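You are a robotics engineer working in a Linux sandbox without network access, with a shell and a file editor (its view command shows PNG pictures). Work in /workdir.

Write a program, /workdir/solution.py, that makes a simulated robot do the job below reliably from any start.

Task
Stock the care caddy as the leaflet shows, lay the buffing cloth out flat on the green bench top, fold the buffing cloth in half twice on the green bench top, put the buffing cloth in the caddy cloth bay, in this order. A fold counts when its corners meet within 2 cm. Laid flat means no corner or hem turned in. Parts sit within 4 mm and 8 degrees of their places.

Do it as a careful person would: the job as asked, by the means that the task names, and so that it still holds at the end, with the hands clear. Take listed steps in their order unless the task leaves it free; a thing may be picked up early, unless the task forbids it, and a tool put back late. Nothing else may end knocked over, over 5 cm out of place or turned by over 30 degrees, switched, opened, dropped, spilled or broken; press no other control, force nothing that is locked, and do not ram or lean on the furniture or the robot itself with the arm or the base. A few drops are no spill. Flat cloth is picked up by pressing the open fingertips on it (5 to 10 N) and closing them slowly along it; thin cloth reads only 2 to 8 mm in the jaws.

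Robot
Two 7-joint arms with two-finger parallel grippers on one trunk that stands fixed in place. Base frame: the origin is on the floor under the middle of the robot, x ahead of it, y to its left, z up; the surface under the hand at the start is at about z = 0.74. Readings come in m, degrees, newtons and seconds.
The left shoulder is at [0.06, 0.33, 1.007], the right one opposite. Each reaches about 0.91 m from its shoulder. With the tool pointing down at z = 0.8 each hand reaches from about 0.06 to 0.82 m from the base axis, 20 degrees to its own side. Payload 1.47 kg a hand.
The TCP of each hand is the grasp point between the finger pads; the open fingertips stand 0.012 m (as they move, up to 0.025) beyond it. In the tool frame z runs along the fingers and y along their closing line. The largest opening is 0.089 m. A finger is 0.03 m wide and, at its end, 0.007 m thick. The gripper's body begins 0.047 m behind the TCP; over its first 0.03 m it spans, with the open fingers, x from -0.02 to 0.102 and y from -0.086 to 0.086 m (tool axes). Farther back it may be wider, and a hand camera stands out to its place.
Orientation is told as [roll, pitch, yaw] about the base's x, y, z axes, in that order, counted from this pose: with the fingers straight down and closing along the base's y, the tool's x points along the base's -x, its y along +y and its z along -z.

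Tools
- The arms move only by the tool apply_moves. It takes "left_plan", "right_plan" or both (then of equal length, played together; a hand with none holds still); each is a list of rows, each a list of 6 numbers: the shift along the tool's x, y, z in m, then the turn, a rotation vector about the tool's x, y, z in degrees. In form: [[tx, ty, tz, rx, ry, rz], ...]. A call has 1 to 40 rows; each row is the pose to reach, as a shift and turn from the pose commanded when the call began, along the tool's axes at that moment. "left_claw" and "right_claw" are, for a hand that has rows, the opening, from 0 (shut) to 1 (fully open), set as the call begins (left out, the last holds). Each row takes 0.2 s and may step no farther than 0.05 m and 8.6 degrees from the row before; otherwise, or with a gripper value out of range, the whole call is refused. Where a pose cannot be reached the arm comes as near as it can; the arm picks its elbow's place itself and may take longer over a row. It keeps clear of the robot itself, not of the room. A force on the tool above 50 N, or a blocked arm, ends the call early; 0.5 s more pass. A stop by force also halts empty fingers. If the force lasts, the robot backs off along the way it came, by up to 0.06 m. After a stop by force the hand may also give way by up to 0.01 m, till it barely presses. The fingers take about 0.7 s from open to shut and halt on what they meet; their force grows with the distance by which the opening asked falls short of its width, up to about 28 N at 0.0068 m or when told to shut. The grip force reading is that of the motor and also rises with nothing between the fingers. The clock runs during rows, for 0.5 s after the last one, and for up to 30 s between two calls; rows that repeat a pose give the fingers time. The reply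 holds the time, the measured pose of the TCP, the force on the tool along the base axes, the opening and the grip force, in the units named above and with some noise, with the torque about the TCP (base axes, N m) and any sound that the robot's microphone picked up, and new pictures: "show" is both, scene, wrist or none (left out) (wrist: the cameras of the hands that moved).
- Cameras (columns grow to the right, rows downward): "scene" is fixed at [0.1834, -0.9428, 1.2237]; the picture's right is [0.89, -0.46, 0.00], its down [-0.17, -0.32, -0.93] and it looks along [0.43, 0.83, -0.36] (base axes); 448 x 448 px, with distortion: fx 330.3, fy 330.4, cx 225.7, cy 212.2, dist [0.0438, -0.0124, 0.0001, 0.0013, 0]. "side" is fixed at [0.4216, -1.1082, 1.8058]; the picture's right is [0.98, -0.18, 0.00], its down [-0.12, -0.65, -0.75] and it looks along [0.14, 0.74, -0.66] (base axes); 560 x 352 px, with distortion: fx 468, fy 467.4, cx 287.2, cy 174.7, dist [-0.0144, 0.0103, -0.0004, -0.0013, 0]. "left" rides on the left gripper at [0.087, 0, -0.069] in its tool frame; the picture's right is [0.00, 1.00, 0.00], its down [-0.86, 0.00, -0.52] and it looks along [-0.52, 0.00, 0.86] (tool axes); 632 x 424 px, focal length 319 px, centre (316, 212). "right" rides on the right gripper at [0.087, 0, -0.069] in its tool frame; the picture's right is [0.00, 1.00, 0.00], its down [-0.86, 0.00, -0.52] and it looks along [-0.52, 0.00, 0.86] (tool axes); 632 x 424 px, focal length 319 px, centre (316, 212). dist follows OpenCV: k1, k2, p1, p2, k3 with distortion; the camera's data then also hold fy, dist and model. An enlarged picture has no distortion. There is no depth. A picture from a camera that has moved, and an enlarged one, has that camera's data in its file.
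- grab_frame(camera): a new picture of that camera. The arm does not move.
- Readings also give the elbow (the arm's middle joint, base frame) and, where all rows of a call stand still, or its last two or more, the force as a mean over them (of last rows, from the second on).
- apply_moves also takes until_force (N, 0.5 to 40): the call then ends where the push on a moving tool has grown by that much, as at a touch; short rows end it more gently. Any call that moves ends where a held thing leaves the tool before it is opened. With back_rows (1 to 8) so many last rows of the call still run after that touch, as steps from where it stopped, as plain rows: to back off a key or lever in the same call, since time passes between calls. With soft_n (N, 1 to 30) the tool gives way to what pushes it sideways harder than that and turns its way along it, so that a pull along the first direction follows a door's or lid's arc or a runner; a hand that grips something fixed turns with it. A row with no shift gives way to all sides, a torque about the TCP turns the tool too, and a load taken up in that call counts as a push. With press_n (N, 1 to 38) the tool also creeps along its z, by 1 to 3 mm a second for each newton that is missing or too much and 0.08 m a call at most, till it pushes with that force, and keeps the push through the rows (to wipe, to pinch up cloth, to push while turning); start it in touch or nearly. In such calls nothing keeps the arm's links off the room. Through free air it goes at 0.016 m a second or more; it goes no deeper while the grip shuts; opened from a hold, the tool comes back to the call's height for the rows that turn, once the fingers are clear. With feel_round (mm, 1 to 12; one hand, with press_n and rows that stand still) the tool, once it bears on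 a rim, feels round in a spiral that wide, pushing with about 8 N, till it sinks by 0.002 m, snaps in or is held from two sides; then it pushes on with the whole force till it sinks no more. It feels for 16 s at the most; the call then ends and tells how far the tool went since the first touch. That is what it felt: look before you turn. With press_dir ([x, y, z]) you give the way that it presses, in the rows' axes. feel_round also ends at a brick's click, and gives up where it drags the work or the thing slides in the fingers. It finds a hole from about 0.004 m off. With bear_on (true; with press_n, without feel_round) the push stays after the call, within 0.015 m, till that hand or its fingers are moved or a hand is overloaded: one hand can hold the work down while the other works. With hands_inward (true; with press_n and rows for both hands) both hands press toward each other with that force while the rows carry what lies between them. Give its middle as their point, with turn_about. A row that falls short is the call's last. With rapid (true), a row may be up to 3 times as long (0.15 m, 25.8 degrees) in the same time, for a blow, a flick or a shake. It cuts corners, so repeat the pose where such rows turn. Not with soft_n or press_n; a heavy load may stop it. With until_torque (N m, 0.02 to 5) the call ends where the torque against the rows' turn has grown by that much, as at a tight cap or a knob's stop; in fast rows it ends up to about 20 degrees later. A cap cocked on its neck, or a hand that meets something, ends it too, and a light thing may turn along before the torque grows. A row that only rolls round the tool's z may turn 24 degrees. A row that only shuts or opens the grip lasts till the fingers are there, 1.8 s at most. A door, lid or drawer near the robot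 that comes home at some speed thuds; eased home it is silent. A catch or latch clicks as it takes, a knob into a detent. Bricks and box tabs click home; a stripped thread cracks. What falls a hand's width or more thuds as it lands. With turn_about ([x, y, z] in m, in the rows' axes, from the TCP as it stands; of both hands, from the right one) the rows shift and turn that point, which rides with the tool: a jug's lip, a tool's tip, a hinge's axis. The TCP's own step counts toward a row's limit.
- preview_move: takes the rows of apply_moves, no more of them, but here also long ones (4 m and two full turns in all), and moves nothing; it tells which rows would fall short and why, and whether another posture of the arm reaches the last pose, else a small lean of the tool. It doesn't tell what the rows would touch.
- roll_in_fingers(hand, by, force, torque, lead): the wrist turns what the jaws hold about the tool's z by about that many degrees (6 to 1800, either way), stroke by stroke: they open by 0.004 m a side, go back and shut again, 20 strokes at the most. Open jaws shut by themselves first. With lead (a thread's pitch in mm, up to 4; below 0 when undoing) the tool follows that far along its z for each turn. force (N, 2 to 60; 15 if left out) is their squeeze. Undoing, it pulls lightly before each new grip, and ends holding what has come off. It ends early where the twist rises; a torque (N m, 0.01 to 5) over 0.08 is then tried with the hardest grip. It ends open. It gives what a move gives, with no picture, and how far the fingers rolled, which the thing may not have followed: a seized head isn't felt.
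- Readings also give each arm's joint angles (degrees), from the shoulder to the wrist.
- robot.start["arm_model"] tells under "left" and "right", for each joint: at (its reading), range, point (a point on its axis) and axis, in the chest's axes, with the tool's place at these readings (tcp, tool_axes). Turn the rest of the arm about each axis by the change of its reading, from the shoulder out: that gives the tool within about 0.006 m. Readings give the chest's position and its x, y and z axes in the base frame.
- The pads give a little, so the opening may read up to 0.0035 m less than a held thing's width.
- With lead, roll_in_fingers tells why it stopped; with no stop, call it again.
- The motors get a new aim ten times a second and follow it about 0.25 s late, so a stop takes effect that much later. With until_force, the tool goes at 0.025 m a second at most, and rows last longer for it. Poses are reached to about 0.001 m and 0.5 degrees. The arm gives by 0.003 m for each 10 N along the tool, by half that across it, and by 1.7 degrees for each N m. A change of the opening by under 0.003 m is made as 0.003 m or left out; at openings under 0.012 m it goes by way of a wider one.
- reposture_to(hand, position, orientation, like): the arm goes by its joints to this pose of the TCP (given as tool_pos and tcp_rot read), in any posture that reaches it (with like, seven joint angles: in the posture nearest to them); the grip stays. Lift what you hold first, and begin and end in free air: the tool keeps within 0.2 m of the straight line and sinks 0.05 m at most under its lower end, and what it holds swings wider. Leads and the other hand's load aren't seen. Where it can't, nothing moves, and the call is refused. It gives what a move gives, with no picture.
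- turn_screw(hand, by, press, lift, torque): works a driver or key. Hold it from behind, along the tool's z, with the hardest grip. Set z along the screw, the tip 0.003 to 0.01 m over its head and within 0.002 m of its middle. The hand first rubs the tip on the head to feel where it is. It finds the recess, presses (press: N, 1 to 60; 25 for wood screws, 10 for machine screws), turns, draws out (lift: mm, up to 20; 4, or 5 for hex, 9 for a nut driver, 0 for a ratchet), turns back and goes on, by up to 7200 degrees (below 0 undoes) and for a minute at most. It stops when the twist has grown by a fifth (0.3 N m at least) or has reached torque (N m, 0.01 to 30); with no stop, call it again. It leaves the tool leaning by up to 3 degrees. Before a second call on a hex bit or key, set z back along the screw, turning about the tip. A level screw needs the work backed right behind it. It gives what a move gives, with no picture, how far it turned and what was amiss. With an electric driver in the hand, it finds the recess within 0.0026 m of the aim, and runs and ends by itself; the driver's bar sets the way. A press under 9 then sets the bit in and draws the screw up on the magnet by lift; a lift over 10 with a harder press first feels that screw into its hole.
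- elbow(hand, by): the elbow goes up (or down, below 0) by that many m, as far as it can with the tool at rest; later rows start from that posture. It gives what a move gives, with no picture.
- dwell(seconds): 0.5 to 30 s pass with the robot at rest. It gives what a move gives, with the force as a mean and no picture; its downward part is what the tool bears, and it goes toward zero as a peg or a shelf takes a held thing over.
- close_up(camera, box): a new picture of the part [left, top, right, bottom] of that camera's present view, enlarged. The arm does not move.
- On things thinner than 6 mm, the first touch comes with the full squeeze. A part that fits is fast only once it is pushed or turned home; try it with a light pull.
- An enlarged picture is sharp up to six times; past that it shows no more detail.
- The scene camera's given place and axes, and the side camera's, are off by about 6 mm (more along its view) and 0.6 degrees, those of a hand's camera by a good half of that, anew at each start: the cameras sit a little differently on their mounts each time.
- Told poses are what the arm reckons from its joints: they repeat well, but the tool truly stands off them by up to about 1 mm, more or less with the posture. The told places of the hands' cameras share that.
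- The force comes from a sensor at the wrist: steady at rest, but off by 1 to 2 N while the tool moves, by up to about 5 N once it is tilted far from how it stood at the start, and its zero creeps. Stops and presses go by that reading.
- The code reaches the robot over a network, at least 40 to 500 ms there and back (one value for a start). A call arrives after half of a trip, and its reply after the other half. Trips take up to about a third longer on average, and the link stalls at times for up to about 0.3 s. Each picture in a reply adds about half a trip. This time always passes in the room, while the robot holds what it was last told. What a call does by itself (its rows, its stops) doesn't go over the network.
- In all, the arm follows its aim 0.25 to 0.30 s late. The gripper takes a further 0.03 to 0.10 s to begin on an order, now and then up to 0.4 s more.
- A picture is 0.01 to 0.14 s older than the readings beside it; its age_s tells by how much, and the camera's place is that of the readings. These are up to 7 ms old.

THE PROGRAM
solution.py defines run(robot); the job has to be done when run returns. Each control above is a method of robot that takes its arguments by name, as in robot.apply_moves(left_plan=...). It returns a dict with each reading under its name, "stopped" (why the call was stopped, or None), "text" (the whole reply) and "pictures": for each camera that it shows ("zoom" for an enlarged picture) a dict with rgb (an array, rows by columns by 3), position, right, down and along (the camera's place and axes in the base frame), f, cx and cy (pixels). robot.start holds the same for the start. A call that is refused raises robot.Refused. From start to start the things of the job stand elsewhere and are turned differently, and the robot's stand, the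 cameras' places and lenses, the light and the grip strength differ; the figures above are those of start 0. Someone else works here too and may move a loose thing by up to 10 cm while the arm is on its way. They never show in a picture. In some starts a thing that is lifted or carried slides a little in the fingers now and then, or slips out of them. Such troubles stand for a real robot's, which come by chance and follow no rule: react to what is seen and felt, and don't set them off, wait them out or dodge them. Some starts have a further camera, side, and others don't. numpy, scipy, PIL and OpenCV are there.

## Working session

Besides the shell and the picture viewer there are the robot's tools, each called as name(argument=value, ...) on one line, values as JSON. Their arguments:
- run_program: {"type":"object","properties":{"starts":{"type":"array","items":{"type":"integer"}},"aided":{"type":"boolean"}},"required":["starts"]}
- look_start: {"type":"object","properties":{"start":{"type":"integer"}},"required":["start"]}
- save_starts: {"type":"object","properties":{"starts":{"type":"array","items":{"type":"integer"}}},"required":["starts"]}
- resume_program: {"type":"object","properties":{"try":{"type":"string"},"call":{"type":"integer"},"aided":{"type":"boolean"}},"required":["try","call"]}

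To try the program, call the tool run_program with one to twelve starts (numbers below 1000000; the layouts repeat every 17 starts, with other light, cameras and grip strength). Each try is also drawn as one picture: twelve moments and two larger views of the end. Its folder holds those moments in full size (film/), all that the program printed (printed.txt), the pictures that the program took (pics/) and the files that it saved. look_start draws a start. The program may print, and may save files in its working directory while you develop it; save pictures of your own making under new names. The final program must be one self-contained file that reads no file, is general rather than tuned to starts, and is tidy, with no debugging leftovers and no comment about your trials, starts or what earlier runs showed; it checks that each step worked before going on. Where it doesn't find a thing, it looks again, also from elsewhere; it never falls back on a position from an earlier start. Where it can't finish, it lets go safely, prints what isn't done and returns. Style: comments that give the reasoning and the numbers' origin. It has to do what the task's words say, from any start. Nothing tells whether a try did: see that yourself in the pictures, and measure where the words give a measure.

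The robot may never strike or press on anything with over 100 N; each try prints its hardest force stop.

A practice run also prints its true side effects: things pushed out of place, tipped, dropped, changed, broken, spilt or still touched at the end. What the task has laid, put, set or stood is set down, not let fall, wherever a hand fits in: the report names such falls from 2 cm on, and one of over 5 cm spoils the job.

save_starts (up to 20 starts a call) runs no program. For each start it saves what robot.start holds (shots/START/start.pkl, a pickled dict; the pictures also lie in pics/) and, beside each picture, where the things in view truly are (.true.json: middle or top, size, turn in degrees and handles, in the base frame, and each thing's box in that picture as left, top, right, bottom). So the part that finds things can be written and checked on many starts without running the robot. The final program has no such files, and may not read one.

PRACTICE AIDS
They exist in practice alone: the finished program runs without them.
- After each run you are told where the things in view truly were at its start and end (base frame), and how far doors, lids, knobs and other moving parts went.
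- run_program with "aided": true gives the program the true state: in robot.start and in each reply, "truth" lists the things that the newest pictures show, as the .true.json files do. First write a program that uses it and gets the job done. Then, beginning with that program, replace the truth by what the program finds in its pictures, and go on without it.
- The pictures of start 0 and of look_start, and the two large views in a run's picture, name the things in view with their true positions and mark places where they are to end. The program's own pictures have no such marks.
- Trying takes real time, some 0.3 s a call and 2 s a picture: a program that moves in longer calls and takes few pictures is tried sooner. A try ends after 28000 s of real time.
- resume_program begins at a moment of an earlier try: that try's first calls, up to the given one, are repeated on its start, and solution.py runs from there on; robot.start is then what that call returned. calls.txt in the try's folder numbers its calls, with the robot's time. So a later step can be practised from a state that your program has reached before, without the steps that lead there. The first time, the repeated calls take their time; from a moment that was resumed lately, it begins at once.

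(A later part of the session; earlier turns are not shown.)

```bash
cd /workdir; cat dev/b_view.py dev/d_bench.py
```

```text
# ---------------------------------------------------------------------------
# Pictures
# ---------------------------------------------------------------------------
# Each camera has its own cast and brightness, so pictures are scaled till the
# green top has this colour. The paints are ranges of hue (degrees), saturation
# and brightness after that, measured on the things and widened for shadows.
GREEN_TOP = np.array([0.6, 1.0, 0.8], np.float32)
PAINTS = {
    "green": ((128, 172), (0.16, 0.72), (0.20, 1.9)),
    "wood": ((18, 42), (0.38, 0.70), (0.45, 2.3)),
    "orange": ((16, 39), (0.60, 1.00), (0.55, 9.0)),
    "yellow": ((38, 62), (0.55, 1.00), (0.45, 9.0)),
    "red": ((-15, 19), (0.62, 1.00), (0.30, 9.0)),
    "blue": ((198, 230), (0.40, 1.00), (0.35, 9.0)),
    "emerald": ((66, 156), (0.63, 1.00), (0.30, 2.2)),     # glossy: over wood it turns olive
    "grey": ((172, 260), (0.04, 0.40), (0.25, 2.1)),
    "paper": ((-30, 330), (0.00, 0.20), (1.05, 9.0)),
    "white": ((-30, 330), (0.00, 0.26), (0.60, 9.0)),
    "black": ((-30, 330), (0.00, 1.00), (0.00, 1.25)),
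}


class View:
    """A picture with its camera. `mount` is how the hand camera truly sits
    against its told place: a shift (m) and a turn (radians) in its own axes.
    `light` is the green top's colour in this camera, if already known."""

    def __init__(self, picture, mount=np.zeros(6), light=None, spare_light=None):
        self.rgb = np.ascontiguousarray(picture["rgb"])
        self.f, self.middle = picture["f"], np.array([picture["cx"], picture["cy"]])
        axes = np.column_stack([picture["right"], picture["down"], picture["along"]])
        self.told = np.array(picture["position"]), Rotation.from_matrix(axes).as_matrix()
        self.seat(mount)
        smooth = cv2.GaussianBlur(self.rgb.astype(np.float32), (0, 0), 0.8)    # against the grain
        if light is None:
            hue, saturation, value = cv2.split(cv2.cvtColor(smooth, cv2.COLOR_RGB2HSV))
            green = (hue > 115) & (hue < 180) & (saturation > 0.25) & (value > 40)
            light = np.median(smooth[green], 0) if green.mean() > 0.05 else spare_light
        self.light = light
        self.smooth = smooth / 115 if light is None else smooth / light * GREEN_TOP
        self.hue, self.saturation, self.value = cv2.split(cv2.cvtColor(self.smooth, cv2.COLOR_RGB2HSV))
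        self.hue[self.hue > 330] -= 360
        self.log = np.log(self.smooth + 0.2)               # in this, edges in shadow count as much
        self.free = np.ones(self.hue.shape, np.float32)    # 0 where the hand hides the room
        self.painted = {}

    def paint(self, name):
        """1 where the picture has that colour, else 0."""
        if name not in self.painted:
            mask = self.free > 0
            for channel, (low, high) in zip((self.hue, self.saturation, self.value), PAINTS[name]):
                mask &= (channel >= low) & (channel <= high)
            if name == "black":                # a glossy cap's top mirrors the lamp as grey
                mask &= (self.value < 0.75) | (self.saturation < 0.25)
            if name in ("black", "white"):     # as against the green top in shadow, or worn pale
                mask &= (self.hue < 128) | (self.hue > 172) | (self.saturation < 0.2) | (self.value < 0.2)
            self.painted[name] = mask.astype(np.float32)
        return self.painted[name]

    def edges(self):
        """How sharply the colour changes at each pixel; all strong edges count alike."""
        slopes = np.dstack([cv2.Sobel(self.log, cv2.CV_32F, dx, 1 - dx, scale=0.125) for dx in (0, 1)])
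        return np.minimum(np.linalg.norm(slopes, axis=2), 0.08)

    def without(self, bodies, margin=3, base=None):
        """A copy of `free` (or base) with these convex point sets blotted out."""
        mask = (self.free if base is None else base).copy()
        for points in bodies:
            points = points[(points - self.pos) @ self.axes[:, 2] > 0.005]
            if len(points) > 2:
                hull = cv2.convexHull(np.clip(self.project(points), -5000, 5000).round().astype(np.int32))
                cv2.fillConvexPoly(mask, hull, 0)
                if margin:
                    cv2.polylines(mask, [hull], True, 0, 2 * margin)
        return mask

    def seat(self, mount):
        pos, axes = self.told
        self.pos = pos + axes @ mount[:3]
        self.axes = axes @ Rotation.from_rotvec(mount[3:]).as_matrix()

    def project(self, points):
        local = (np.asarray(points) - self.pos) @ self.axes
        return self.f * local[..., :2] / np.maximum(local[..., 2:], 1e-3) + self.middle - 0.5

    def onto(self, pixels, z):
        """Where the rays through these pixels meet the level z."""
        flat = (np.asarray(pixels, float) + 0.5 - self.middle) / self.f
        rays = np.concatenate([flat, np.ones(flat.shape[:-1] + (1,))], -1) @ self.axes.T
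        return self.pos + rays * (z - self.pos[2]) / rays[..., 2:]

    def inside(self, pixels, border=0):
        height, width = self.rgb.shape[:2]
        return ((pixels[..., 0] >= border) & (pixels[..., 0] <= width - 1 - border)
                & (pixels[..., 1] >= border) & (pixels[..., 1] <= height - 1 - border))

    @staticmethod
    def sample(image, pixels):
        """The image's values at these pixels (any shape), 0 outside."""
        flat = np.asarray(pixels, np.float32).reshape(-1, 2)
        padded = np.vstack([flat, np.zeros((1000 - len(flat) % 1000, 2), np.float32)]).reshape(-1, 1000, 2)
        values = cv2.remap(image, np.clip(padded, -9, 9000), None, cv2.INTER_LINEAR)
        return values.reshape((-1,) + image.shape[2:])[:len(flat)].reshape(
            pixels.shape[:-1] + image.shape[2:])


def hand_view(rig, hand, reply=None):
    """A new picture of that hand's camera (or the reply's), with the fingers blotted out."""
    reply = reply or rig.call("grab_frame", camera=hand)
    if "zoom" in reply["pictures"]:         # an enlarged picture is exposed on its own
        view = View(reply["pictures"]["zoom"], rig.mount[hand], spare_light=rig.light.get(hand))
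    else:
        view = View(reply["pictures"][hand], rig.mount[hand], rig.light.get(hand))
        rig.light[hand] = view.light
    pos, rot = rig.pose(hand)
    fingers = [pos + box_points(box, 0.02) @ rot.T for box in hand_boxes(rig.opening(hand))[:10]]
    # Until the camera's mount is measured, the fingers may stand 12 px off.
    view.free = view.without(fingers, margin=4 if rig.mount[hand].any() else 14)
    return view


def climb(score, start, steps, rounds=3):
    """Local search for the best score; `score` takes many rows of parameters at once."""
    offsets = np.indices([3] * len(start)).reshape(len(start), -1).T - 1
    offsets = offsets[np.argsort(np.abs(offsets).sum(1))]      # staying put wins a tie
    best, steps = np.array(start, float), np.array(steps, float)
    while rounds:
        values = score(best + offsets * steps)
        best = best + offsets[np.argmax(values)] * steps
        if np.argmax(values) == 0:
            steps, rounds = steps / 2, rounds - 1
    return best, float(values.max())


def placed(poses, local):
    """Local points put at many level poses (rows of x, y, yaw in radians)."""
    poses = np.asarray(poses, np.float32)
    local = np.asarray(local, np.float32)
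    cos, sin = np.cos(poses[..., 2:]), np.sin(poses[..., 2:])
    x = poses[..., :1] + cos * local[:, 0] - sin * local[:, 1]
    y = poses[..., 1:2] + sin * local[:, 0] + cos * local[:, 1]
    return np.stack([x, y, np.broadcast_to(local[:, 2], x.shape)], -1)


def share(view, image, points, least=0.25):
    """For each row of points, the mean of `image` over those in sight; too
    few in sight count as that many, which lowers the result."""
    pixels = view.project(points)
    seen = view.sample(view.free, pixels)
    return (view.sample(image, pixels) * seen).sum(-1) / np.maximum(seen.sum(-1), least * seen.shape[-1])


def level_grid(low, high, cell, z):
    """Points of a level grid; the first index runs along x, the second along y."""
    cell = np.broadcast_to(cell, 2)
    x, y = np.meshgrid(*(np.arange(low[i], high[i], cell[i]) for i in (0, 1)), indexing="ij")
    return np.stack([x, y, np.full_like(x, z)], -1)


def edge_pixels(view, points):
    """Pixels and unit normals of edges, each given as a point and a second one along it."""
    pixels = view.project(points[:, 0])
    along = view.project(points[:, 1]) - pixels
    normals = np.stack([along[:, 1], -along[:, 0]], 1)
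    return pixels, normals / np.maximum(np.linalg.norm(normals, axis=1, keepdims=True), 1e-9)


def find_edges(view, image, points, outward, reach, signed=True):
    """Look for a step in `image` across a model's outline. `points` lie on the
    outline, `outward` points off it. Gives, for each point, the step's pixel,
    the outline's normal in the picture and the step's strength (0: none).
    A signed step has to rise outward; else any change of colour counts."""
    pixels, normals = edge_pixels(view, points)
    off = view.project(points[:, 0] + 0.001 * outward) - pixels
    normals *= np.where((normals * off).sum(1) < 0, -1, 1)[:, None]
    offsets = np.arange(-reach - 1, reach + 1.01, 0.5)
    lines = pixels[:, None] + offsets[:, None] * normals[:, None]
    profile = view.sample(image, lines)
    slope = profile[:, 2:] - profile[:, :-2]
    slope = slope if signed else np.linalg.norm(slope, axis=-1)
    # Of two like steps the nearer is preferred.
    best = np.argmax((slope * (1 - 0.4 * (offsets[1:-1] / (reach + 1)) ** 2))[:, 1:-1], axis=1) + 1
    index = np.arange(len(best))
    before, peak, after = (slope[index, best + k] for k in (-1, 0, 1))
    shift = np.clip(0.25 * (after - before) / np.maximum(2 * peak - before - after, 1e-6), -0.5, 0.5)
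    seen = view.inside(lines[:, 0], 1) & view.inside(lines[:, -1], 1) & (peak >= before) & (peak >= after)
    found = pixels + (offsets[best + 1] + shift)[:, None] * normals
    return found, normals, np.where(seen, np.maximum(peak, 0), 0)


def circle_outline(centre, radius, count):
    """Points on a level circle (each with a second one a little along it), and their outward directions."""
    angles = np.arange(count) * 2 * np.pi / count
    out = np.stack([np.cos(angles), np.sin(angles), np.zeros(count)], 1)
    points = np.asarray(centre) + radius * out
    return np.stack([points, points + 0.001 * np.cross(UP, out)], 1), out


def line_outline(start, end, outward, count):
    start, end = np.asarray(start, float), np.asarray(end, float)
    points = start + np.linspace(0.1, 0.9, count)[:, None] * (end - start)
    return np.stack([points, points + 0.001 * unit(end - start)], 1), np.tile(outward, (count, 1))


def joined(parts):
    return np.concatenate([p[0] for p in parts]), np.concatenate([p[1] for p in parts])


# ---------------------------------------------------------------------------
# What is known of the room, and getting about in it
# ---------------------------------------------------------------------------
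HOVER = 0.90        # TCP height at which the fingertips clear the tallest bottle by 0.02 m


class Bench:
    """Looks round, keeps track of the things, and takes the hands from place to place."""

    def __init__(self, robot):
        self.rig = Rig(robot)
        self.steps = leaflet_steps()
        self.parts = sum(self.steps, [])
        self.caddy = self.leaflet = self.front = self.heap = None
        self.views = [hand_view(self.rig, hand, robot.start) for hand in HANDS]
        self.map_room()

    # -- the room ---------------------------------------------------------------
    def map_room(self):
        """The bench's edges, the leaflet and the caddy, from the pictures so far."""
        front, left = green_edges(self.views)
        self.front = self.front if front is None else front
        if left is not None:
            self.rig.wall_y = left - 0.012      # the edge is good to that much
        self.leaflet = Leaflet.find(self.views)
        self.rig.obstacles = [] if self.leaflet is None else Leaflet.blocks(self.leaflet)
        self.caddy = self.caddy or Caddy.find(self.views)

    def look_round(self):
        """Get the arms ready, find the caddy and measure the cameras' mounts on it."""
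        rig = self.rig
        # The hands start with joint 7 near its end, where the elbows would swing out.
        rig.play({"left": [(rig.pose("left")[0], attitude(150))],
                  "right": [(rig.pose("right")[0], attitude(-120))]})
        for hand in HANDS:
            rig.swing_elbow(hand)
        if rig.wall_y is None:
            self.views.append(self.look_from("left", [(rig.pose("left")[0], attitude(90))]))
            self.map_room()
        self.park("left")
        for spot in ((0.55, -0.15), (0.55, 0.1), (0.5, -0.4)):
            if self.caddy is None:
                self.views.append(self.overview("right", spot, 0.42))
                self.map_room()
        if self.caddy is None:
            raise Failed("the caddy is not to be seen")
        self.calibrate()
        self.views.append(self.overview("right", self.caddy.point((-0.10, 0.06), BENCH), 0.42))
        self.map_room()
        for part in self.parts:
            best = 0.0
            for view in self.views[::-1]:
                pose, value = part.find(view, self.mask(view, part), self.floor()) if best < 0.6 else (None, 0)
                if pose is not None and value > best:
                    part.pose, best = pose, value

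    def calibrate(self):
        """Pockets leave 1 mm of play and the camera's place is told to 3.5 mm only.
        Seen from three sides, the caddy's edges give both its pose and that error."""
        centre = self.caddy.point((0, -0.08), HOVER + 0.01)
        azimuth = bearing(centre - self.rig.chain["right"].shoulder)
        views = [self.look_from("right", [self.leant("right", centre - back * heading(yaw), attitude(yaw))
                                          for back in (0.0, 0.03, -0.03, 0.06)])
                 for yaw in azimuth + np.array([290, 180, 70])]
        self.caddy = Caddy.find(views, self.caddy.pose[:2])
        if self.caddy is None:
            raise Failed("the caddy is not to be seen")
        self.caddy.fit(views)
        self.rig.mount["right"] = self.caddy.fit(views, mount=np.zeros(6))
        self.views[HANDS.index("right")].seat(self.rig.mount["right"])
        self.views += views

    # -- getting about ----------------------------------------------------------
    def leant(self, hand, pos, rot):
        """The pose, with the fingers leant outward (or, close by, inward) as
        far as the arm's reach needs; or None."""
        outward = at(pos - self.rig.chain[hand].shoulder, 0)
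        for lean in np.radians([0, 10, 20, 30]) * np.sign(np.linalg.norm(outward) - 0.45):
            pose = pos, turn(np.cross(unit(outward), UP), lean) @ rot
            if self.rig.fits(hand, [pose]):
                return pose
        return None

    def travel(self, hand, pose, **options):
        """Go to a pose above the things on the bench; if the straight way is barred,
        by way of a point where the arm and the wrist are in the middle of their ranges."""
        rig, shoulder = self.rig, self.rig.chain[hand].shoulder
        pos, rot = rig.pose(hand)
        if pos[2] < HOVER - 0.05:
            path = {hand: [self.leant(hand, at(pos, HOVER), rot) or (at(pos, HOVER), rot)]}
            rig.prepare(path)
            rig.play(path)
        rig.swing_elbow(hand, tolerance=25 if hand == "right" else 60)
        start = rig.pose(hand)

        def via(end, height):
            azimuth = bearing(end[0] - shoulder)
            point = at(shoulder + 0.42 * heading(azimuth), max(end[0][2], height))
            point[1] = min(point[1], (rig.wall_y or 1) - 0.2)
            return point, attitude(azimuth + 180)

        paths = [[pose]] + [[via(end, height) for end in ends] + [pose]
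                            for height in (0.98, 1.12) for ends in ([pose], [start], [start, pose])]
        path = next((path for path in paths if rig.prepare({hand: path})), [pose])
        reply = rig.play({hand: path}, **options)
        if reply["stopped"] or np.linalg.norm(rig.pose(hand)[0] - pose[0]) > 0.01:
            raise Failed(f"the {hand} hand did not get to {np.round(pose[0], 3)}")

    def park(self, hand):
        """Out of the other hand's way and sight."""
        y = min(0.48, (self.rig.wall_y or 0.45) - 0.11) if hand == "left" else -0.3
        pos = np.array([0.38, y, 1.0])
        if np.linalg.norm(self.rig.pose(hand)[0] - pos) > 0.02:
            self.travel(hand, (pos, attitude(180)), grip=0.03)

    def look_from(self, hand, poses):
        """A picture from the first of these poses that the arm can take."""
        for pose in poses:
            if pose is not None and self.rig.fits(hand, [pose]):
                self.travel(hand, pose, hold=1)
                return hand_view(self.rig, hand)
        raise Failed(f"the {hand} hand cannot get its camera there")

    def overview(self, hand, spot, height, yaws=(180, 150, 210, 120, 240), lean=18):
        """A picture from `height` above the bench, nearly straight down on the spot."""
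        poses = []
        for back in (0.0, 0.05, 0.1, 0.15):
            for yaw in yaws:
                rot = attitude(yaw, lean, yaw + 180)
                eye = at(spot, BENCH + height) - (back, 0, 0)
                poses.append((eye - rot @ CAMERA_AT, rot))
        return self.look_from(hand, poses)

    # -- the things -------------------------------------------------------------
    def floor(self, near=None, radius=0.0):
        """Points 4 mm apart where a loose part can be: on the bench, on the caddy or in its bay."""
        points = level_grid(*REACHED, 0.004, BENCH).reshape(-1, 3)
        if near is not None:
            points = points[np.linalg.norm(points[:, :2] - near[:2], axis=1) < radius]
        # The bench goes on 0.02 m in front of its green top.
        keep = ((points[:, 0] > (self.front or 0) - 0.015) & (points[:, 1] < (self.rig.wall_y or 1))
                & (np.abs(points[:, 1] - self.caddy.pose[1] - 0.1) < 0.5))
        for block in self.rig.obstacles:
            keep &= block.distance(points) > 0.006
        points[:, 2] = self.caddy.height(points)
        return points[keep]

    def mask(self, view, but=None):
        """The picture without the leaflet, and without the parts that stand in front of `but`."""
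        def away(part):
            return np.inf if part is None or part.pose is None else np.linalg.norm((part.pose[0] - view.pos)[:2])

        bodies = [block.points() for block in self.rig.obstacles]
        if but is not None and but.shape.main == "grey" and self.front is not None:
            # The room's floor, seen past the bench's front, is grey too.
            bodies.append(level_grid((self.front - 0.62, -1), (self.front, 1), 0.04, BENCH).reshape(-1, 3))
        for part in self.parts:
            if away(part) < away(but):
                bodies += part.shape.bodies(*part.pose)
        return view.without(bodies, margin=2)

    def note_parts(self, view, parts, fallen=False):
        """Update these parts' poses from a picture; gives those that it shows."""
        shown = []
        for part in parts:
            mask, found = self.mask(view, part), (None, 0)
            if part.pose is not None:
                middle = part.block().centre
                found = part.find(view, mask, self.floor(middle, 0.012), not part.upright())
            if found[0] is None:
                found = max((part.find(view, mask, self.floor(), f) for f in {False, fallen}), key=lambda r: r[1])
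            if found[0] is not None:
                part.pose, part.sure = found
                shown.append(part)
        return shown

    def hunt(self, part, last=None):
        """Look for a part, standing or fallen, from one place after another."""
        last = last if part.pose is None else part.pose[0]
        part.pose = None
        spots = [self.caddy.point(xy, BENCH) for xy in ((-0.15, -0.08), (-0.1, 0.25), (0.05, -0.15))]
        for yaws in ((180, 150, 210), (100, 120, 80), (270, 250, 290)):
            for spot in ([] if last is None else [last + 0.09 * heading(yaws[0] + 180)]) + spots:
                try:
                    view = self.overview("right", spot, 0.34, yaws, lean=8)
                except Failed:
                    continue
                self.note_parts(view, [p for p in self.parts if p is not part and not p.seated])
                if self.note_parts(view, [part], fallen=True):
                    return
        raise Failed(f"the {part.name} is not to be seen")

    def clearance(self, points, poses, but=None):
        """The least distance of these points, taken to each of the poses, from the
        other things. The caddy and the bench count 0.01 m more: nothing there tips over."""
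        points = np.vstack([pos + points @ rot.T for pos, rot in poses])
        blocks = self.rig.obstacles + [p.block() for p in self.parts if p is not but and p.pose is not None]
        firm = min(self.caddy.distance(points).min(), points[:, 2].min() - BENCH)
        return min([block.distance(points).min() for block in blocks] + [firm + 0.01 * (firm > 0.001)])

    def free_spots(self, part):
        """A few places on the green top, near the part, that are well clear of everything else."""
        points = level_grid((self.front + 0.05, self.caddy.pose[1] - 0.2),
                            (self.caddy.pose[0] + 0.05, self.caddy.pose[1] + 0.35), 0.02, BENCH).reshape(-1, 3)
        blocks = self.rig.obstacles + [p.block() for p in self.parts if p is not part and p.pose is not None]
        room = np.min([block.distance(points) for block in blocks + [self.caddy]], 0)
        merit = np.minimum(room, 0.07) - 0.1 * np.linalg.norm(points - part.pose[0], axis=1)
        spots = []
        for point in points[np.argsort(-merit)]:
            if len(spots) < 4 and all(np.linalg.norm(point - spot) > 0.05 for spot in spots):
                spots.append(point)
        return spots

    def recheck_caddy(self, view):
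        """Fit the caddy's pose afresh to a close picture. False, with the caddy
        found anew, if it is not where it was."""
        filled, mask = [p.key for p in self.parts if p.seated], self.mask(view)
        fresh = Caddy(self.caddy.pose)
        fresh.fit([view], [mask], filled)
        if fresh.misfit > 0.6:
            fresh = Caddy.find([view], self.caddy.pose[:2]) or fresh
            fresh.fit([view], [mask], filled)
        moved = np.linalg.norm((fresh.pose - self.caddy.pose) * (1, 1, 0.1))
        self.misfit = fresh.misfit
        if fresh.misfit < 0.6:
            self.caddy = fresh
            for part in self.parts:
                part.pose = part.seat(fresh) if part.seated else part.pose
        return moved < 0.004 or fresh.misfit > 0.6

    def shows_seated(self, view, part):
        """Whether the part's edges above the rim are where they are when it stands in its pocket."""
        seat, mask = part.seat(self.caddy), self.mask(view, part)
        pose, agreed = part.refine(view, mask, seat, 0.004, part.depth + 0.001)
        likeness = part.shape.likeness(view, pose[0][None], pose[1], mask, part.depth + 0.001)[0]
        print('     seat',part.key,(pose[0]-seat[0])*1e3,round(agreed,2),round(likeness,2))
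        return agreed > 0.4 and likeness > 0.2 and np.linalg.norm(pose[0] - seat[0]) < 0.0025
```

```bash
cd /workdir; cat dev/c_find.py
```

```text
# ---------------------------------------------------------------------------
# The bench and what stands on it. All sizes were measured in close pictures.
# ---------------------------------------------------------------------------
REACHED = ((0.10, -0.75), (1.00, 0.90))     # the part of the bench that is searched: x, y from and to


def green_edges(views):
    """Front edge (x) and left edge (y) of the green top; a wall stands on the
    left one. None for an edge that no picture shows."""
    cell = 0.005
    grid = level_grid(*REACHED, cell, BENCH)
    green, seen = np.zeros(grid.shape[:2], bool), np.zeros(grid.shape[:2], bool)
    for view in views:
        pixels = view.project(grid)
        green |= view.sample(view.paint("green"), pixels) > 0.5
        seen |= view.sample(view.free, pixels) > 0.5
    green = ndimage.binary_opening(green, iterations=3)

    def last_green(green, seen):
        # Only lines count that are still in sight 0.03 m past their last green.
        ends = [np.flatnonzero(row)[-1] for row in green if row.sum() > 20]
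        rows = [row for row, g in zip(seen, green) if g.sum() > 20]
        ends = [end for end, row in zip(ends, rows) if end + 6 < len(row) and row[end:end + 7].all()]
        return np.median(ends) if len(ends) > 10 else None

    left, front = last_green(green, seen), last_green(green[::-1].T, seen[::-1].T)
    return (None if front is None else grid[-1, 0, 0] - front * cell,
            None if left is None else grid[0, 0, 1] + left * cell)


def level_poses(points, yaws):
    return np.array([(x, y, np.radians(yaw)) for x, y in points[:, :2] for yaw in yaws]).reshape(-1, 3)


def best_pose(score, poses, steps, tries=4):
    """Score all poses, and climb on from the best few."""
    if not len(poses):
        return None, 0.0
    values = np.concatenate([score(poses[i:i + 4000]) for i in range(0, len(poses), 4000)])
    return max((climb(score, poses[i], steps) for i in np.argsort(-values)[:tries]), key=lambda r: r[1])


class Leaflet:
    """The leaflet, an A3 board that leans back. It is only an obstacle here;
    its pose is that of the middle of its foot, x pointing behind it."""

    WIDTH, LENGTH, LEAN = 0.42, 0.297, np.radians(27.0)
    SLOPE = np.array([np.sin(LEAN), 0.0, np.cos(LEAN)])

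    @classmethod
    def spots(cls, across, up):
        return np.array([at((0, a), BENCH) + u * cls.SLOPE for a in across for u in up])

    @classmethod
    def find(cls, views):
        """Its blank margins are white, and what shows round its foot is not."""
        edge, along = cls.WIDTH / 2, np.linspace(-0.2, 0.2, 17)
        white = [cls.spots(along, [0.008]), cls.spots(along[::2], [0.05, 0.1]),
                 cls.spots([edge - 0.006, 0.006 - edge], np.linspace(0.01, 0.15, 6))]
        around = [cls.spots(along, [0.0]) - (0.008, 0, 0),
                  np.array([(x, s * (edge + 0.014), BENCH) for x in (0.0, 0.01, 0.02) for s in (1, -1)])]

        def score(poses):
            total = 0
            for view in views:
                paper = view.paint("paper")
                inside = [share(view, paper, placed(poses, p), 0.5) for p in white]
                outside = [share(view, view.free - paper, placed(poses, p), 0.5) for p in around]
                total += inside[0] * outside[0] * (1 + inside[1] + inside[2] + outside[1]) / 4
            return total

        grid = level_grid((0.4, -0.5), (1.0, 0.7), 0.008, BENCH)[:, ::3].reshape(-1, 3)
        near = np.zeros(len(grid), bool)
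        for view in views:
            rim = cv2.morphologyEx(view.paint("paper"), cv2.MORPH_GRADIENT, np.ones((5, 5)))
            near |= view.sample(rim, view.project(grid)) > 0
        pose, value = best_pose(score, level_poses(grid[near], range(-45, 46, 3)), (0.004, 0.016, 0.03))
        return pose if value > 0.5 else None

    @classmethod
    def blocks(cls, pose):
        """The board and the prop behind it, which stands 0.193 m deep."""
        axes, foot = turn(UP, pose[2]), at(pose, BENCH)
        board = Block(foot + axes @ cls.SLOPE * cls.LENGTH / 2, axes @ turn((0, 1, 0), cls.LEAN),
                      (0.003, cls.WIDTH / 2 + 0.005, cls.LENGTH / 2))
        prop = Block(foot + axes @ (0.145, 0, 0.09), axes, (0.05, cls.WIDTH / 2, 0.09))
        return [board, prop]


class Caddy:
    """The caddy. Its own x runs from its lettered front to its back, its y
    from the pockets to the cloth bay; the pose is x, y and yaw of its middle."""

    HALF, TOP = (0.100, 0.166), BENCH + 0.034
    BAY, BAY_HALF, BAY_FLOOR = (0.0, 0.066), 0.094, BENCH + 0.006
    ROUND = {"polish": (0.066, -0.128, 0.020), "oil": (0.066, -0.060, 0.016),      # x, y, radius
             "paste": (0.000, -0.128, 0.025), "strings": (0.004, -0.060, 0.012),
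             "brush": (-0.060, -0.058, 0.010)}
    SLOT = (-0.066, -0.126, 0.011, 0.026)                                          # x, y, half sides

    def __init__(self, pose):
        self.pose = np.array(pose, float)

    def point(self, xy, z):
        return at(self.pose[:2], z) + self.axes() @ at(xy, 0)

    def axes(self):
        return turn(UP, self.pose[2])

    def height(self, points):
        """The level of what lies under these points: the bench, the caddy's top or its bay."""
        local = ((points - self.point((0, 0), 0)) @ self.axes())[..., :2]
        return np.where((np.abs(local - self.BAY) < self.BAY_HALF).all(-1), self.BAY_FLOOR,
                        np.where((np.abs(local) < self.HALF).all(-1), self.TOP, BENCH))

    def distance(self, points):
        """From the caddy, whose bay is hollow."""
        solid = Block(self.point((0, 0), BENCH), self.axes(), (*self.HALF, self.TOP - BENCH))
        local = ((points - self.point(self.BAY, 0)) @ self.axes())
        hollow = np.minimum(self.BAY_HALF - np.abs(local[..., :2]).max(-1), local[..., 2] - self.BAY_FLOOR)
        return np.maximum(solid.distance(points), hollow)

    @classmethod
    def rectangle(cls, x, y, a, b, spacing):
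        sides = []
        for s in (1, -1):
            sides.append(line_outline((x + s * a, y - b, cls.TOP), (x + s * a, y + b, cls.TOP),
                                      (s, 0, 0), int(2 * b / spacing)))
            sides.append(line_outline((x - a, y + s * b, cls.TOP), (x + a, y + s * b, cls.TOP),
                                      (0, s, 0), int(2 * a / spacing)))
        return joined(sides)

    @classmethod
    def rims(cls, filled=()):
        """Outlines of the empty pockets and of the bay's side toward them."""
        rims = [circle_outline((x, y, cls.TOP), r, 36)
                for name, (x, y, r) in cls.ROUND.items() if name not in filled]
        if "eraser" not in filled:
            rims.append(cls.rectangle(*cls.SLOT, 0.0035))
        y = cls.BAY[1] - cls.BAY_HALF
        return joined(rims + [line_outline((-0.09, y, cls.TOP), (0.09, y, cls.TOP), (0, -1, 0), 24)])

    @classmethod
    def find(cls, views, near=None):
        """A wooden oblong with something else round it, and dark pockets at one end."""
        outline, outward = cls.rectangle(0, 0, *cls.HALF, 0.03)
        inner, outer = outline[:, 0] - 0.006 * outward, outline[:, 0] + 0.008 * outward
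        rims, away = cls.rims()
        rims, away = rims[::5, 0], away[::5]

        def score(poses):
            total = 0
            for view in views:
                wood = view.paint("wood")
                # Beside a face that looks toward the camera, the foot is the outline.
                eye = placed(np.c_[np.zeros((len(poses), 2)), -poses[:, 2]], [(1, 0, 0), (0, 1, 0)])
                eye = np.einsum("nk,nkj->nj", view.pos[:2] - poses[:, :2], eye)
                facing = eye @ outward.T > (outline[:, 0] * outward).sum(1)
                beside = placed(poses, outer)
                beside[..., 2][facing] = BENCH
                bright = np.minimum(view.value, 2)
                total += (share(view, wood, placed(poses, inner), 0.6)
                          * share(view, view.free - wood, beside, 0.6)
                          + share(view, bright, placed(poses, rims + 0.004 * away), 0.6)
                          - share(view, bright, placed(poses, rims - 0.005 * away), 0.6))
            return total

        grid = level_grid(*REACHED, 0.012, cls.TOP).reshape(-1, 3)
        if near is not None:
            grid = grid[np.linalg.norm(grid[:, :2] - near, axis=1) < 0.13]
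        patch = grid[:, None] + circle_outline((0, 0, 0), 0.065, 12)[0][:, 0]
        wooden = np.max([share(v, v.paint("wood"), patch, 0.6) for v in views], 0) > 0.7
        pose, value = best_pose(score, level_poses(grid[wooden], range(0, 360, 6)), (0.006, 0.006, 0.05), 8)
        return cls(pose) if value > 0.6 else None

    def fit(self, views, masks=None, filled=(), mount=None, fixed=False):
        """Fit the pose to the edges in these views of one camera; given a
        `mount`, that is fitted too (with `fixed`, alone) and returned.
        self.misfit is then the share of the edges that do not lie on the model."""
        rims, sides = self.rims(filled), self.rectangle(0, 0, *self.HALF, 0.007)
        local, outward = joined([rims, sides])
        count = len(rims[0])
        known = np.r_[self.pose, np.zeros(6) if mount is None else mount]
        loose = np.r_[[not fixed] * 3, [mount is not None] * 6]
        # The given errors of a hand camera, 3.5 mm and 0.35 degrees, hold the mount in bounds.
        weight = np.r_[np.zeros(3), np.full(3, 1 / 0.0035), np.full(3, 1 / np.radians(0.35))]

        def arrange(values):
            known[loose] = values
            self.pose = known[:3].copy()
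            if mount is not None:
                for view in views:
                    view.seat(known[3:])
            return self.point((0, 0), 0) + local @ self.axes().T

        for reach in (8, 4, 2):
            points, out = arrange(known[loose]), outward @ self.axes().T
            edges, expected = [], 0
            for view, mask in zip(views, masks or [v.free for v in views]):
                # Pockets are darker than the top; the bench is greener than the wood.
                red, green = view.smooth[..., 0].copy(), view.smooth[..., 1]
                found, normals, strength = map(np.concatenate, zip(
                    find_edges(view, red, points[:count], out[:count], reach),
                    find_edges(view, green - red, points[count:], out[count:], reach)))
                usable = view.sample(mask, view.project(points[:, 0])) > 0.99
                usable[count:] &= ((view.pos - points[count:, 0]) * out[count:]).sum(1) < -0.005
                edges.append((found, normals, usable & (strength > 0.035)))
                expected += usable.sum()

            def misses(values):
                points = arrange(values)[:, 0]
                return np.concatenate([((v.project(points) - found) * normals).sum(1)[usable]
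                                       for v, (found, normals, usable) in zip(views, edges)])

            def costs(values):
                # Edges that are far off are others' (Cauchy's measure); the mount's bounds always hold.
                miss, scale = misses(values), reach / 6
                return np.r_[np.sign(miss) * scale * np.sqrt(np.log1p((miss / scale) ** 2)), (known * weight)[loose]]

            miss = misses(optimize.least_squares(costs, known[loose], x_scale=0.001, max_nfev=30).x)
        self.misfit = 1 - (np.abs(miss) < 0.7).sum() / max(expected, 60)
        return known[3:]


class Shape:
    """A part's surface. `profile` runs from the middle of the foot to that of
    the top: height (mm), radius (mm), and the paint up to the next entry ("metal"
    mirrors what is near; None has print on it). With `core` the section is an oblong."""

    def __init__(self, profile, core=(0.0, 0.0)):
        heights, radii, paints = zip(*profile)
        self.core, self.radius, self.height = np.array(core), max(radii) / 1000, max(heights) / 1000
        if any(core):
            ring = np.array([(x, y) for x, y in zip([1] * 12 + list(np.linspace(1, -1, 7)[:-1]),
                                                    list(np.linspace(-1, 1, 13)[:-1]) + [1] * 6)])
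            ring = np.vstack([ring, -ring])
            rings = [ring * (self.core * (r > 0) + r / 1000) for r in radii]
        else:
            ring = circle_outline((0, 0, 0), 1, 48)[1][:, :2]
            rings = [ring * r / 1000 for r in radii]
        self.mesh = np.array([np.c_[ring, np.full(len(ring), z / 1000)] for ring, z in zip(rings, heights)])
        low, high = self.mesh[:-1], self.mesh[1:]
        low_next, high_next = np.roll(low, -1, 1), np.roll(high, -1, 1)
        normals = np.cross(high_next - low, high - low_next)
        areas = np.linalg.norm(normals, axis=2)
        self.normals = normals / areas[..., None]
        self.middles = (low + high + low_next + high_next) / 4
        self.paints = paints[:-1]
        # Spots spread over each paint, and a halo 5 mm off the outline from every side.
        random = np.random.default_rng(0)

        def scatter(count, bands, border):
            chance = (areas * np.array(bands)[:, None]).ravel()
            faces = np.unravel_index(random.choice(chance.size, count, p=chance / chance.sum()), areas.shape)
            up, along = random.uniform(border, 1 - border, (count, 1)), random.uniform(size=(count, 1))
            below, above = (a[faces] + along * (b - a)[faces] for a, b in ((low, low_next), (high, high_next)))
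            return below + up * (above - below), self.normals[faces]

        self.spots = {paint: scatter(100, [p == paint for p in self.paints], 0.15)
                      for paint in dict.fromkeys(self.paints) if paint in PAINTS}
        self.surface = scatter(6000, [True] * len(self.paints), 0.0)
        self.main = next(iter(self.spots))
        ways = random.normal(size=(160, 3)) * (1, 1, 0.6)
        ways /= np.linalg.norm(ways, axis=1, keepdims=True)
        corners = self.mesh.reshape(-1, 3)
        self.halo = corners[np.argmax(ways @ corners.T, 1)] + 0.005 * ways, ways

    def block(self, foot, axes):
        return Block(foot + axes[:, 2] * self.height / 2, axes, (*self.core, self.height / 2), self.radius)

    def bodies(self, foot, axes):
        """The convex pieces between the profile's entries, in the base frame."""
        mesh = foot + self.mesh[:, ::2] @ axes.T
        return [mesh[i:i + 2].reshape(-1, 3) for i in range(len(mesh) - 1)]

    def likeness(self, view, feet, axes, mask, above=0.0):
        """How well the picture shows the part at each of these feet: 1 when all
        paints are in their places and the main one stops at the outline.
        Only what lies higher than `above` on the part is looked at."""
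        def look(points, normals):
            keep = points[:, 2] >= above
            points = (feet[:, None] + points[keep] @ axes.T).astype(np.float32)
            toward = view.pos - points
            facing = (toward * (normals[keep] @ axes.T)).sum(-1) / np.linalg.norm(toward, axis=-1)
            pixels = view.project(points)
            return pixels, facing, view.sample(mask, pixels)

        matches = []
        for paint, spots in self.spots.items():
            pixels, facing, seen = look(*spots)
            weight = np.maximum(facing, 0)
            hits = (view.sample(view.paint(paint), pixels) * weight * seen).sum(1)
            matches.append(hits / np.maximum((weight * np.maximum(seen, 0.4)).sum(1), 1.5))
        pixels, facing, seen = look(*self.halo)
        grazing = np.abs(facing) < 0.25
        spill = seen * view.sample(view.paint(self.main), pixels) + 0.4 * (1 - seen)
        spill = (spill * grazing).sum(1) / np.maximum(grazing.sum(1), 1)
        return np.prod(matches, 0) ** (1 / len(matches)) * (1 - spill)

    def outline(self, view, foot, axes, mask):
        """The edges that this view shows of the part: its outline and the
        borders between its paints. In the part's frame, as find_edges wants them."""
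        eye = (view.pos - foot) @ axes
        front = ((eye - self.middles) * self.normals).sum(2) > 0
        distance = np.linalg.norm(self.middles.mean(1) - eye, axis=1)
        bodies = self.bodies(foot, axes)
        edges = []
        for i, paint in enumerate(self.paints):
            low, high = self.mesh[i], self.mesh[i + 1]
            pairs = []
            for j in np.flatnonzero(front[i] != np.roll(front[i], 1)):
                length = np.linalg.norm(high[j] - low[j])
                pairs += [(low[j] + s / length * (high[j] - low[j]), high[j] - low[j])
                          for s in np.arange(0.001, length - 0.0005, 0.002)]
            if i:
                border = front[i] & front[i - 1] & (len({paint, self.paints[i - 1]} - {None}) == 2)
                after = np.roll(low, -1, 0)
                pairs += [((low[j] + after[j]) / 2, after[j] - low[j])
                          for j in np.flatnonzero((front[i] != front[i - 1]) | border)]
            if pairs:
                points = np.array([(p, p + 0.001 * unit(d)) for p, d in pairs])
                nearer = [b for k, b in enumerate(bodies) if distance[k] < distance[i] and abs(k - i + 0.5) > 1]
                # Eroding what is hidden keeps edges that merely touch a nearer piece.
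                free = cv2.dilate(view.without(nearer, 0, np.ones_like(mask)), np.ones((3, 3))) * mask
                edges.append(points[view.sample(free, view.project(foot + points[:, 0] @ axes.T)) > 0.9])
        return np.concatenate(edges + [np.zeros((0, 2, 3))])

    def contrast(self, view, foot, axes, shifts, mask, above=0.0):
        """For each shift of the part, how much of its outline lies on edges in the picture."""
        local = self.outline(view, foot, axes, mask)
        points = foot + local[local[:, 0, 2] >= above][::2] @ axes.T
        normals = 1.3 * edge_pixels(view, points)[1]
        pixels = view.project((points[:, 0] + shifts[:, None]).astype(np.float32))
        steps = view.sample(view.log, pixels + normals) - view.sample(view.log, pixels - normals)
        steps = np.minimum(np.linalg.norm(steps, axis=-1), 0.35) * view.sample(mask, pixels)
        return steps.sum(1) / max(len(points), 20)

    def fit(self, view, pose_of, start, mask, above=0.0, reaches=(3, 2), prior=0.0):
        """Fit parameters (m, or radians times 0.03 m) so that the edges at the
        pose pose_of(parameters) lie on the picture's. Also gives the share that do."""
        values, start = np.array(start, float), np.array(start, float)
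        for reach in reaches:
            foot, axes = pose_of(values)
            local = self.outline(view, foot, axes, mask)
            local = local[local[:, 0, 2] >= above]
            if len(local) < 12:
                return values, 0.0
            found, normals, strength = find_edges(view, view.log, foot + local @ axes.T,
                                                  np.zeros(3), reach, signed=False)
            usable = strength > 0.06

            def misses(values):
                foot, axes = pose_of(values)
                miss = ((view.project(foot + local[:, 0] @ axes.T) - found) * normals).sum(1)
                return np.r_[miss[usable], prior * (values - start)]

            result = optimize.least_squares(misses, values, loss="cauchy", f_scale=reach / 4,
                                            x_scale=0.001, max_nfev=30)
            values = result.x
        return values, (np.abs(result.fun[:-len(values)]) < 1.2).sum() / len(local)


class Part:
    """A thing for the caddy. `depth` is its pocket's, `hold` the height on it
    that the fingertips reach down to. `pose` is its foot and axes, once seen."""

    SURE = 0.42     # of `find`'s measure: the parts mostly reach 0.6 to 0.9, other things under 0.35

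    def __init__(self, key, name, depth, hold, profile, core=(0.0, 0.0)):
        self.key, self.name, self.depth, self.hold = key, name, depth, hold
        self.shape = Shape(profile, core)
        self.round = not any(core)
        self.pose, self.seated = None, False

    def seat(self, caddy):
        xy = Caddy.ROUND[self.key][:2] if self.round else Caddy.SLOT[:2]
        return caddy.point(xy, Caddy.TOP - self.depth), caddy.axes()

    def block(self):
        return self.shape.block(*self.pose)

    def upright(self):
        return self.pose[1][2, 2] > 0.9

    def stances(self, fallen):
        """The ways that the part can stand (or lie): its foot, from the point under its middle, and its axes."""
        if not fallen:
            return [(np.zeros(3), turn(UP, yaw))
                    for yaw in np.radians([0.0] if self.round else np.arange(0, 180, 12))]
        lying = [turn(UP, yaw) @ turn((0, 1, 0), np.pi / 2)
                 for yaw in np.radians(np.arange(0, 360 if self.round else 180, 12))]
        shape = self.shape
        return [((shape.radius + shape.core[0]) * UP - axes[:, 2] * shape.height / 2, axes) for axes in lying]

    def find(self, view, mask, points, fallen=False):
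        """The part's pose at one of these points, if colours and edges both
        bear it out, and how well they do."""
        shape = self.shape
        blot = cv2.dilate(view.paint(shape.main) * mask, np.ones((7, 7)))
        middle = shape.spots[shape.main][0].mean(0)
        guesses = []
        for offset, axes in self.stances(fallen):
            feet = points[view.sample(blot, view.project(points + offset + axes @ middle)) > 0.5] + offset
            if len(feet):
                feet = feet[::1 + len(feet) // 3000]
                values = shape.likeness(view, feet, axes, mask)
                guesses += [(values[i], feet[i], axes) for i in np.argsort(-values)[:150] if values[i] > 0.25]
        best, best_value, tried = None, self.SURE, []
        for _, foot, axes in sorted(guesses, key=lambda g: -g[0]):
            if len(tried) < 3 and all(np.linalg.norm(foot - t) > 0.02 for t in tried):
                tried.append(foot)
                pose, agreed = self.refine(view, mask, (foot, axes), 0.012)
                value = agreed * np.sqrt(shape.likeness(view, pose[0][None], pose[1], mask)[0])
                if value > best_value:
                    best, best_value = pose, value
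        return best, best_value

    def refine(self, view, mask, pose, span, above=0.0):
        """The pose, shifted by up to `span` and turned on its level till the
        edges fit; and the share of them that do."""
        foot, axes = pose
        middle = foot + axes[:, 2] * self.shape.height / 2
        turns = not self.round or axes[2, 2] < 0.9

        def pose_of(values):
            spin = turn(UP, values[2:].sum() / 0.03)
            return middle + at(values, 0) + spin @ (foot - middle), spin @ axes

        cell = 1.5 * np.linalg.norm(view.pos - middle) / view.f
        shifts = level_grid((-span, -span), (span, span), cell, 0).reshape(-1, 3)
        arcs = 0.03 * np.radians([0, -4, 4, -8, 8, -12, 12] if turns else [0])
        values = [self.shape.contrast(view, *pose_of(np.array([0, 0, arc])), shifts, mask, above) for arc in arcs]
        k, i = np.unravel_index(np.argmax(values), np.shape(values))
        values, agreed = self.shape.fit(view, pose_of, [*shifts[i, :2], arcs[k]][:2 + turns], mask, above)
        return pose_of(values), agreed


def leaflet_steps():
    """The parts, in the leaflet's three steps. Each stands upright in the pocket with its name."""
    polish = Part("polish", "guitar polish bottle", 0.026, 0.050, [
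        (0, 0, "white"), (0, 18.4, "white"), (1, 19, "white"), (20, 19, None), (80, 19, "white"),
        (84, 19, "white"), (91, 16, "white"), (96.3, 10.5, "black"), (111, 10.5, "black"),
        (112, 9.5, "black"), (112, 0, None)])
    oil = Part("oil", "lemon oil bottle", 0.026, 0.042, [
        (0, 0, "yellow"), (0, 14.6, "yellow"), (1, 15, "yellow"), (70, 15, "yellow"),
        (82, 10.5, "black"), (97, 10.5, "black"), (98, 9.5, "black"), (98, 0, None)])
    tin = Part("paste", "fret paste tin", 0.012, 0.014, [
        (0, 0, "metal"), (0, 23.5, "metal"), (15, 23.5, "blue"), (15.1, 24, "blue"), (26, 24, "blue"),
        (26, 17, None), (26, 0, None)])
    stick = Part("strings", "string cleaner stick", 0.026, 0.038, [
        (0, 0, "red"), (0, 10.3, "red"), (1, 10.8, "red"), (58, 10.8, "black"), (79.3, 11, "black"),
        (81, 9, "black"), (81, 0, None)])
    eraser = Part("eraser", "fret eraser", 0.014, 0.016, [
        (0, 0, "grey"), (0, 0.3, "grey"), (0.8, 1, "grey"), (27.2, 1, "grey"), (28, 0.3, "grey"),
        (28, 0, None)], core=(0.009, 0.024))
    brush = Part("brush", "dusting brush", 0.026, 0.033, [
        (0, 0, "emerald"), (0, 8.6, "emerald"), (1, 9, "emerald"), (58, 8.8, "metal"), (70, 8.4, "black"),
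        (89, 10.8, "black"), (96, 8.4, "black"), (100, 4, "black"), (100, 0, None)])
    return [[polish, oil], [tin, stick], [eraser, brush]]
```

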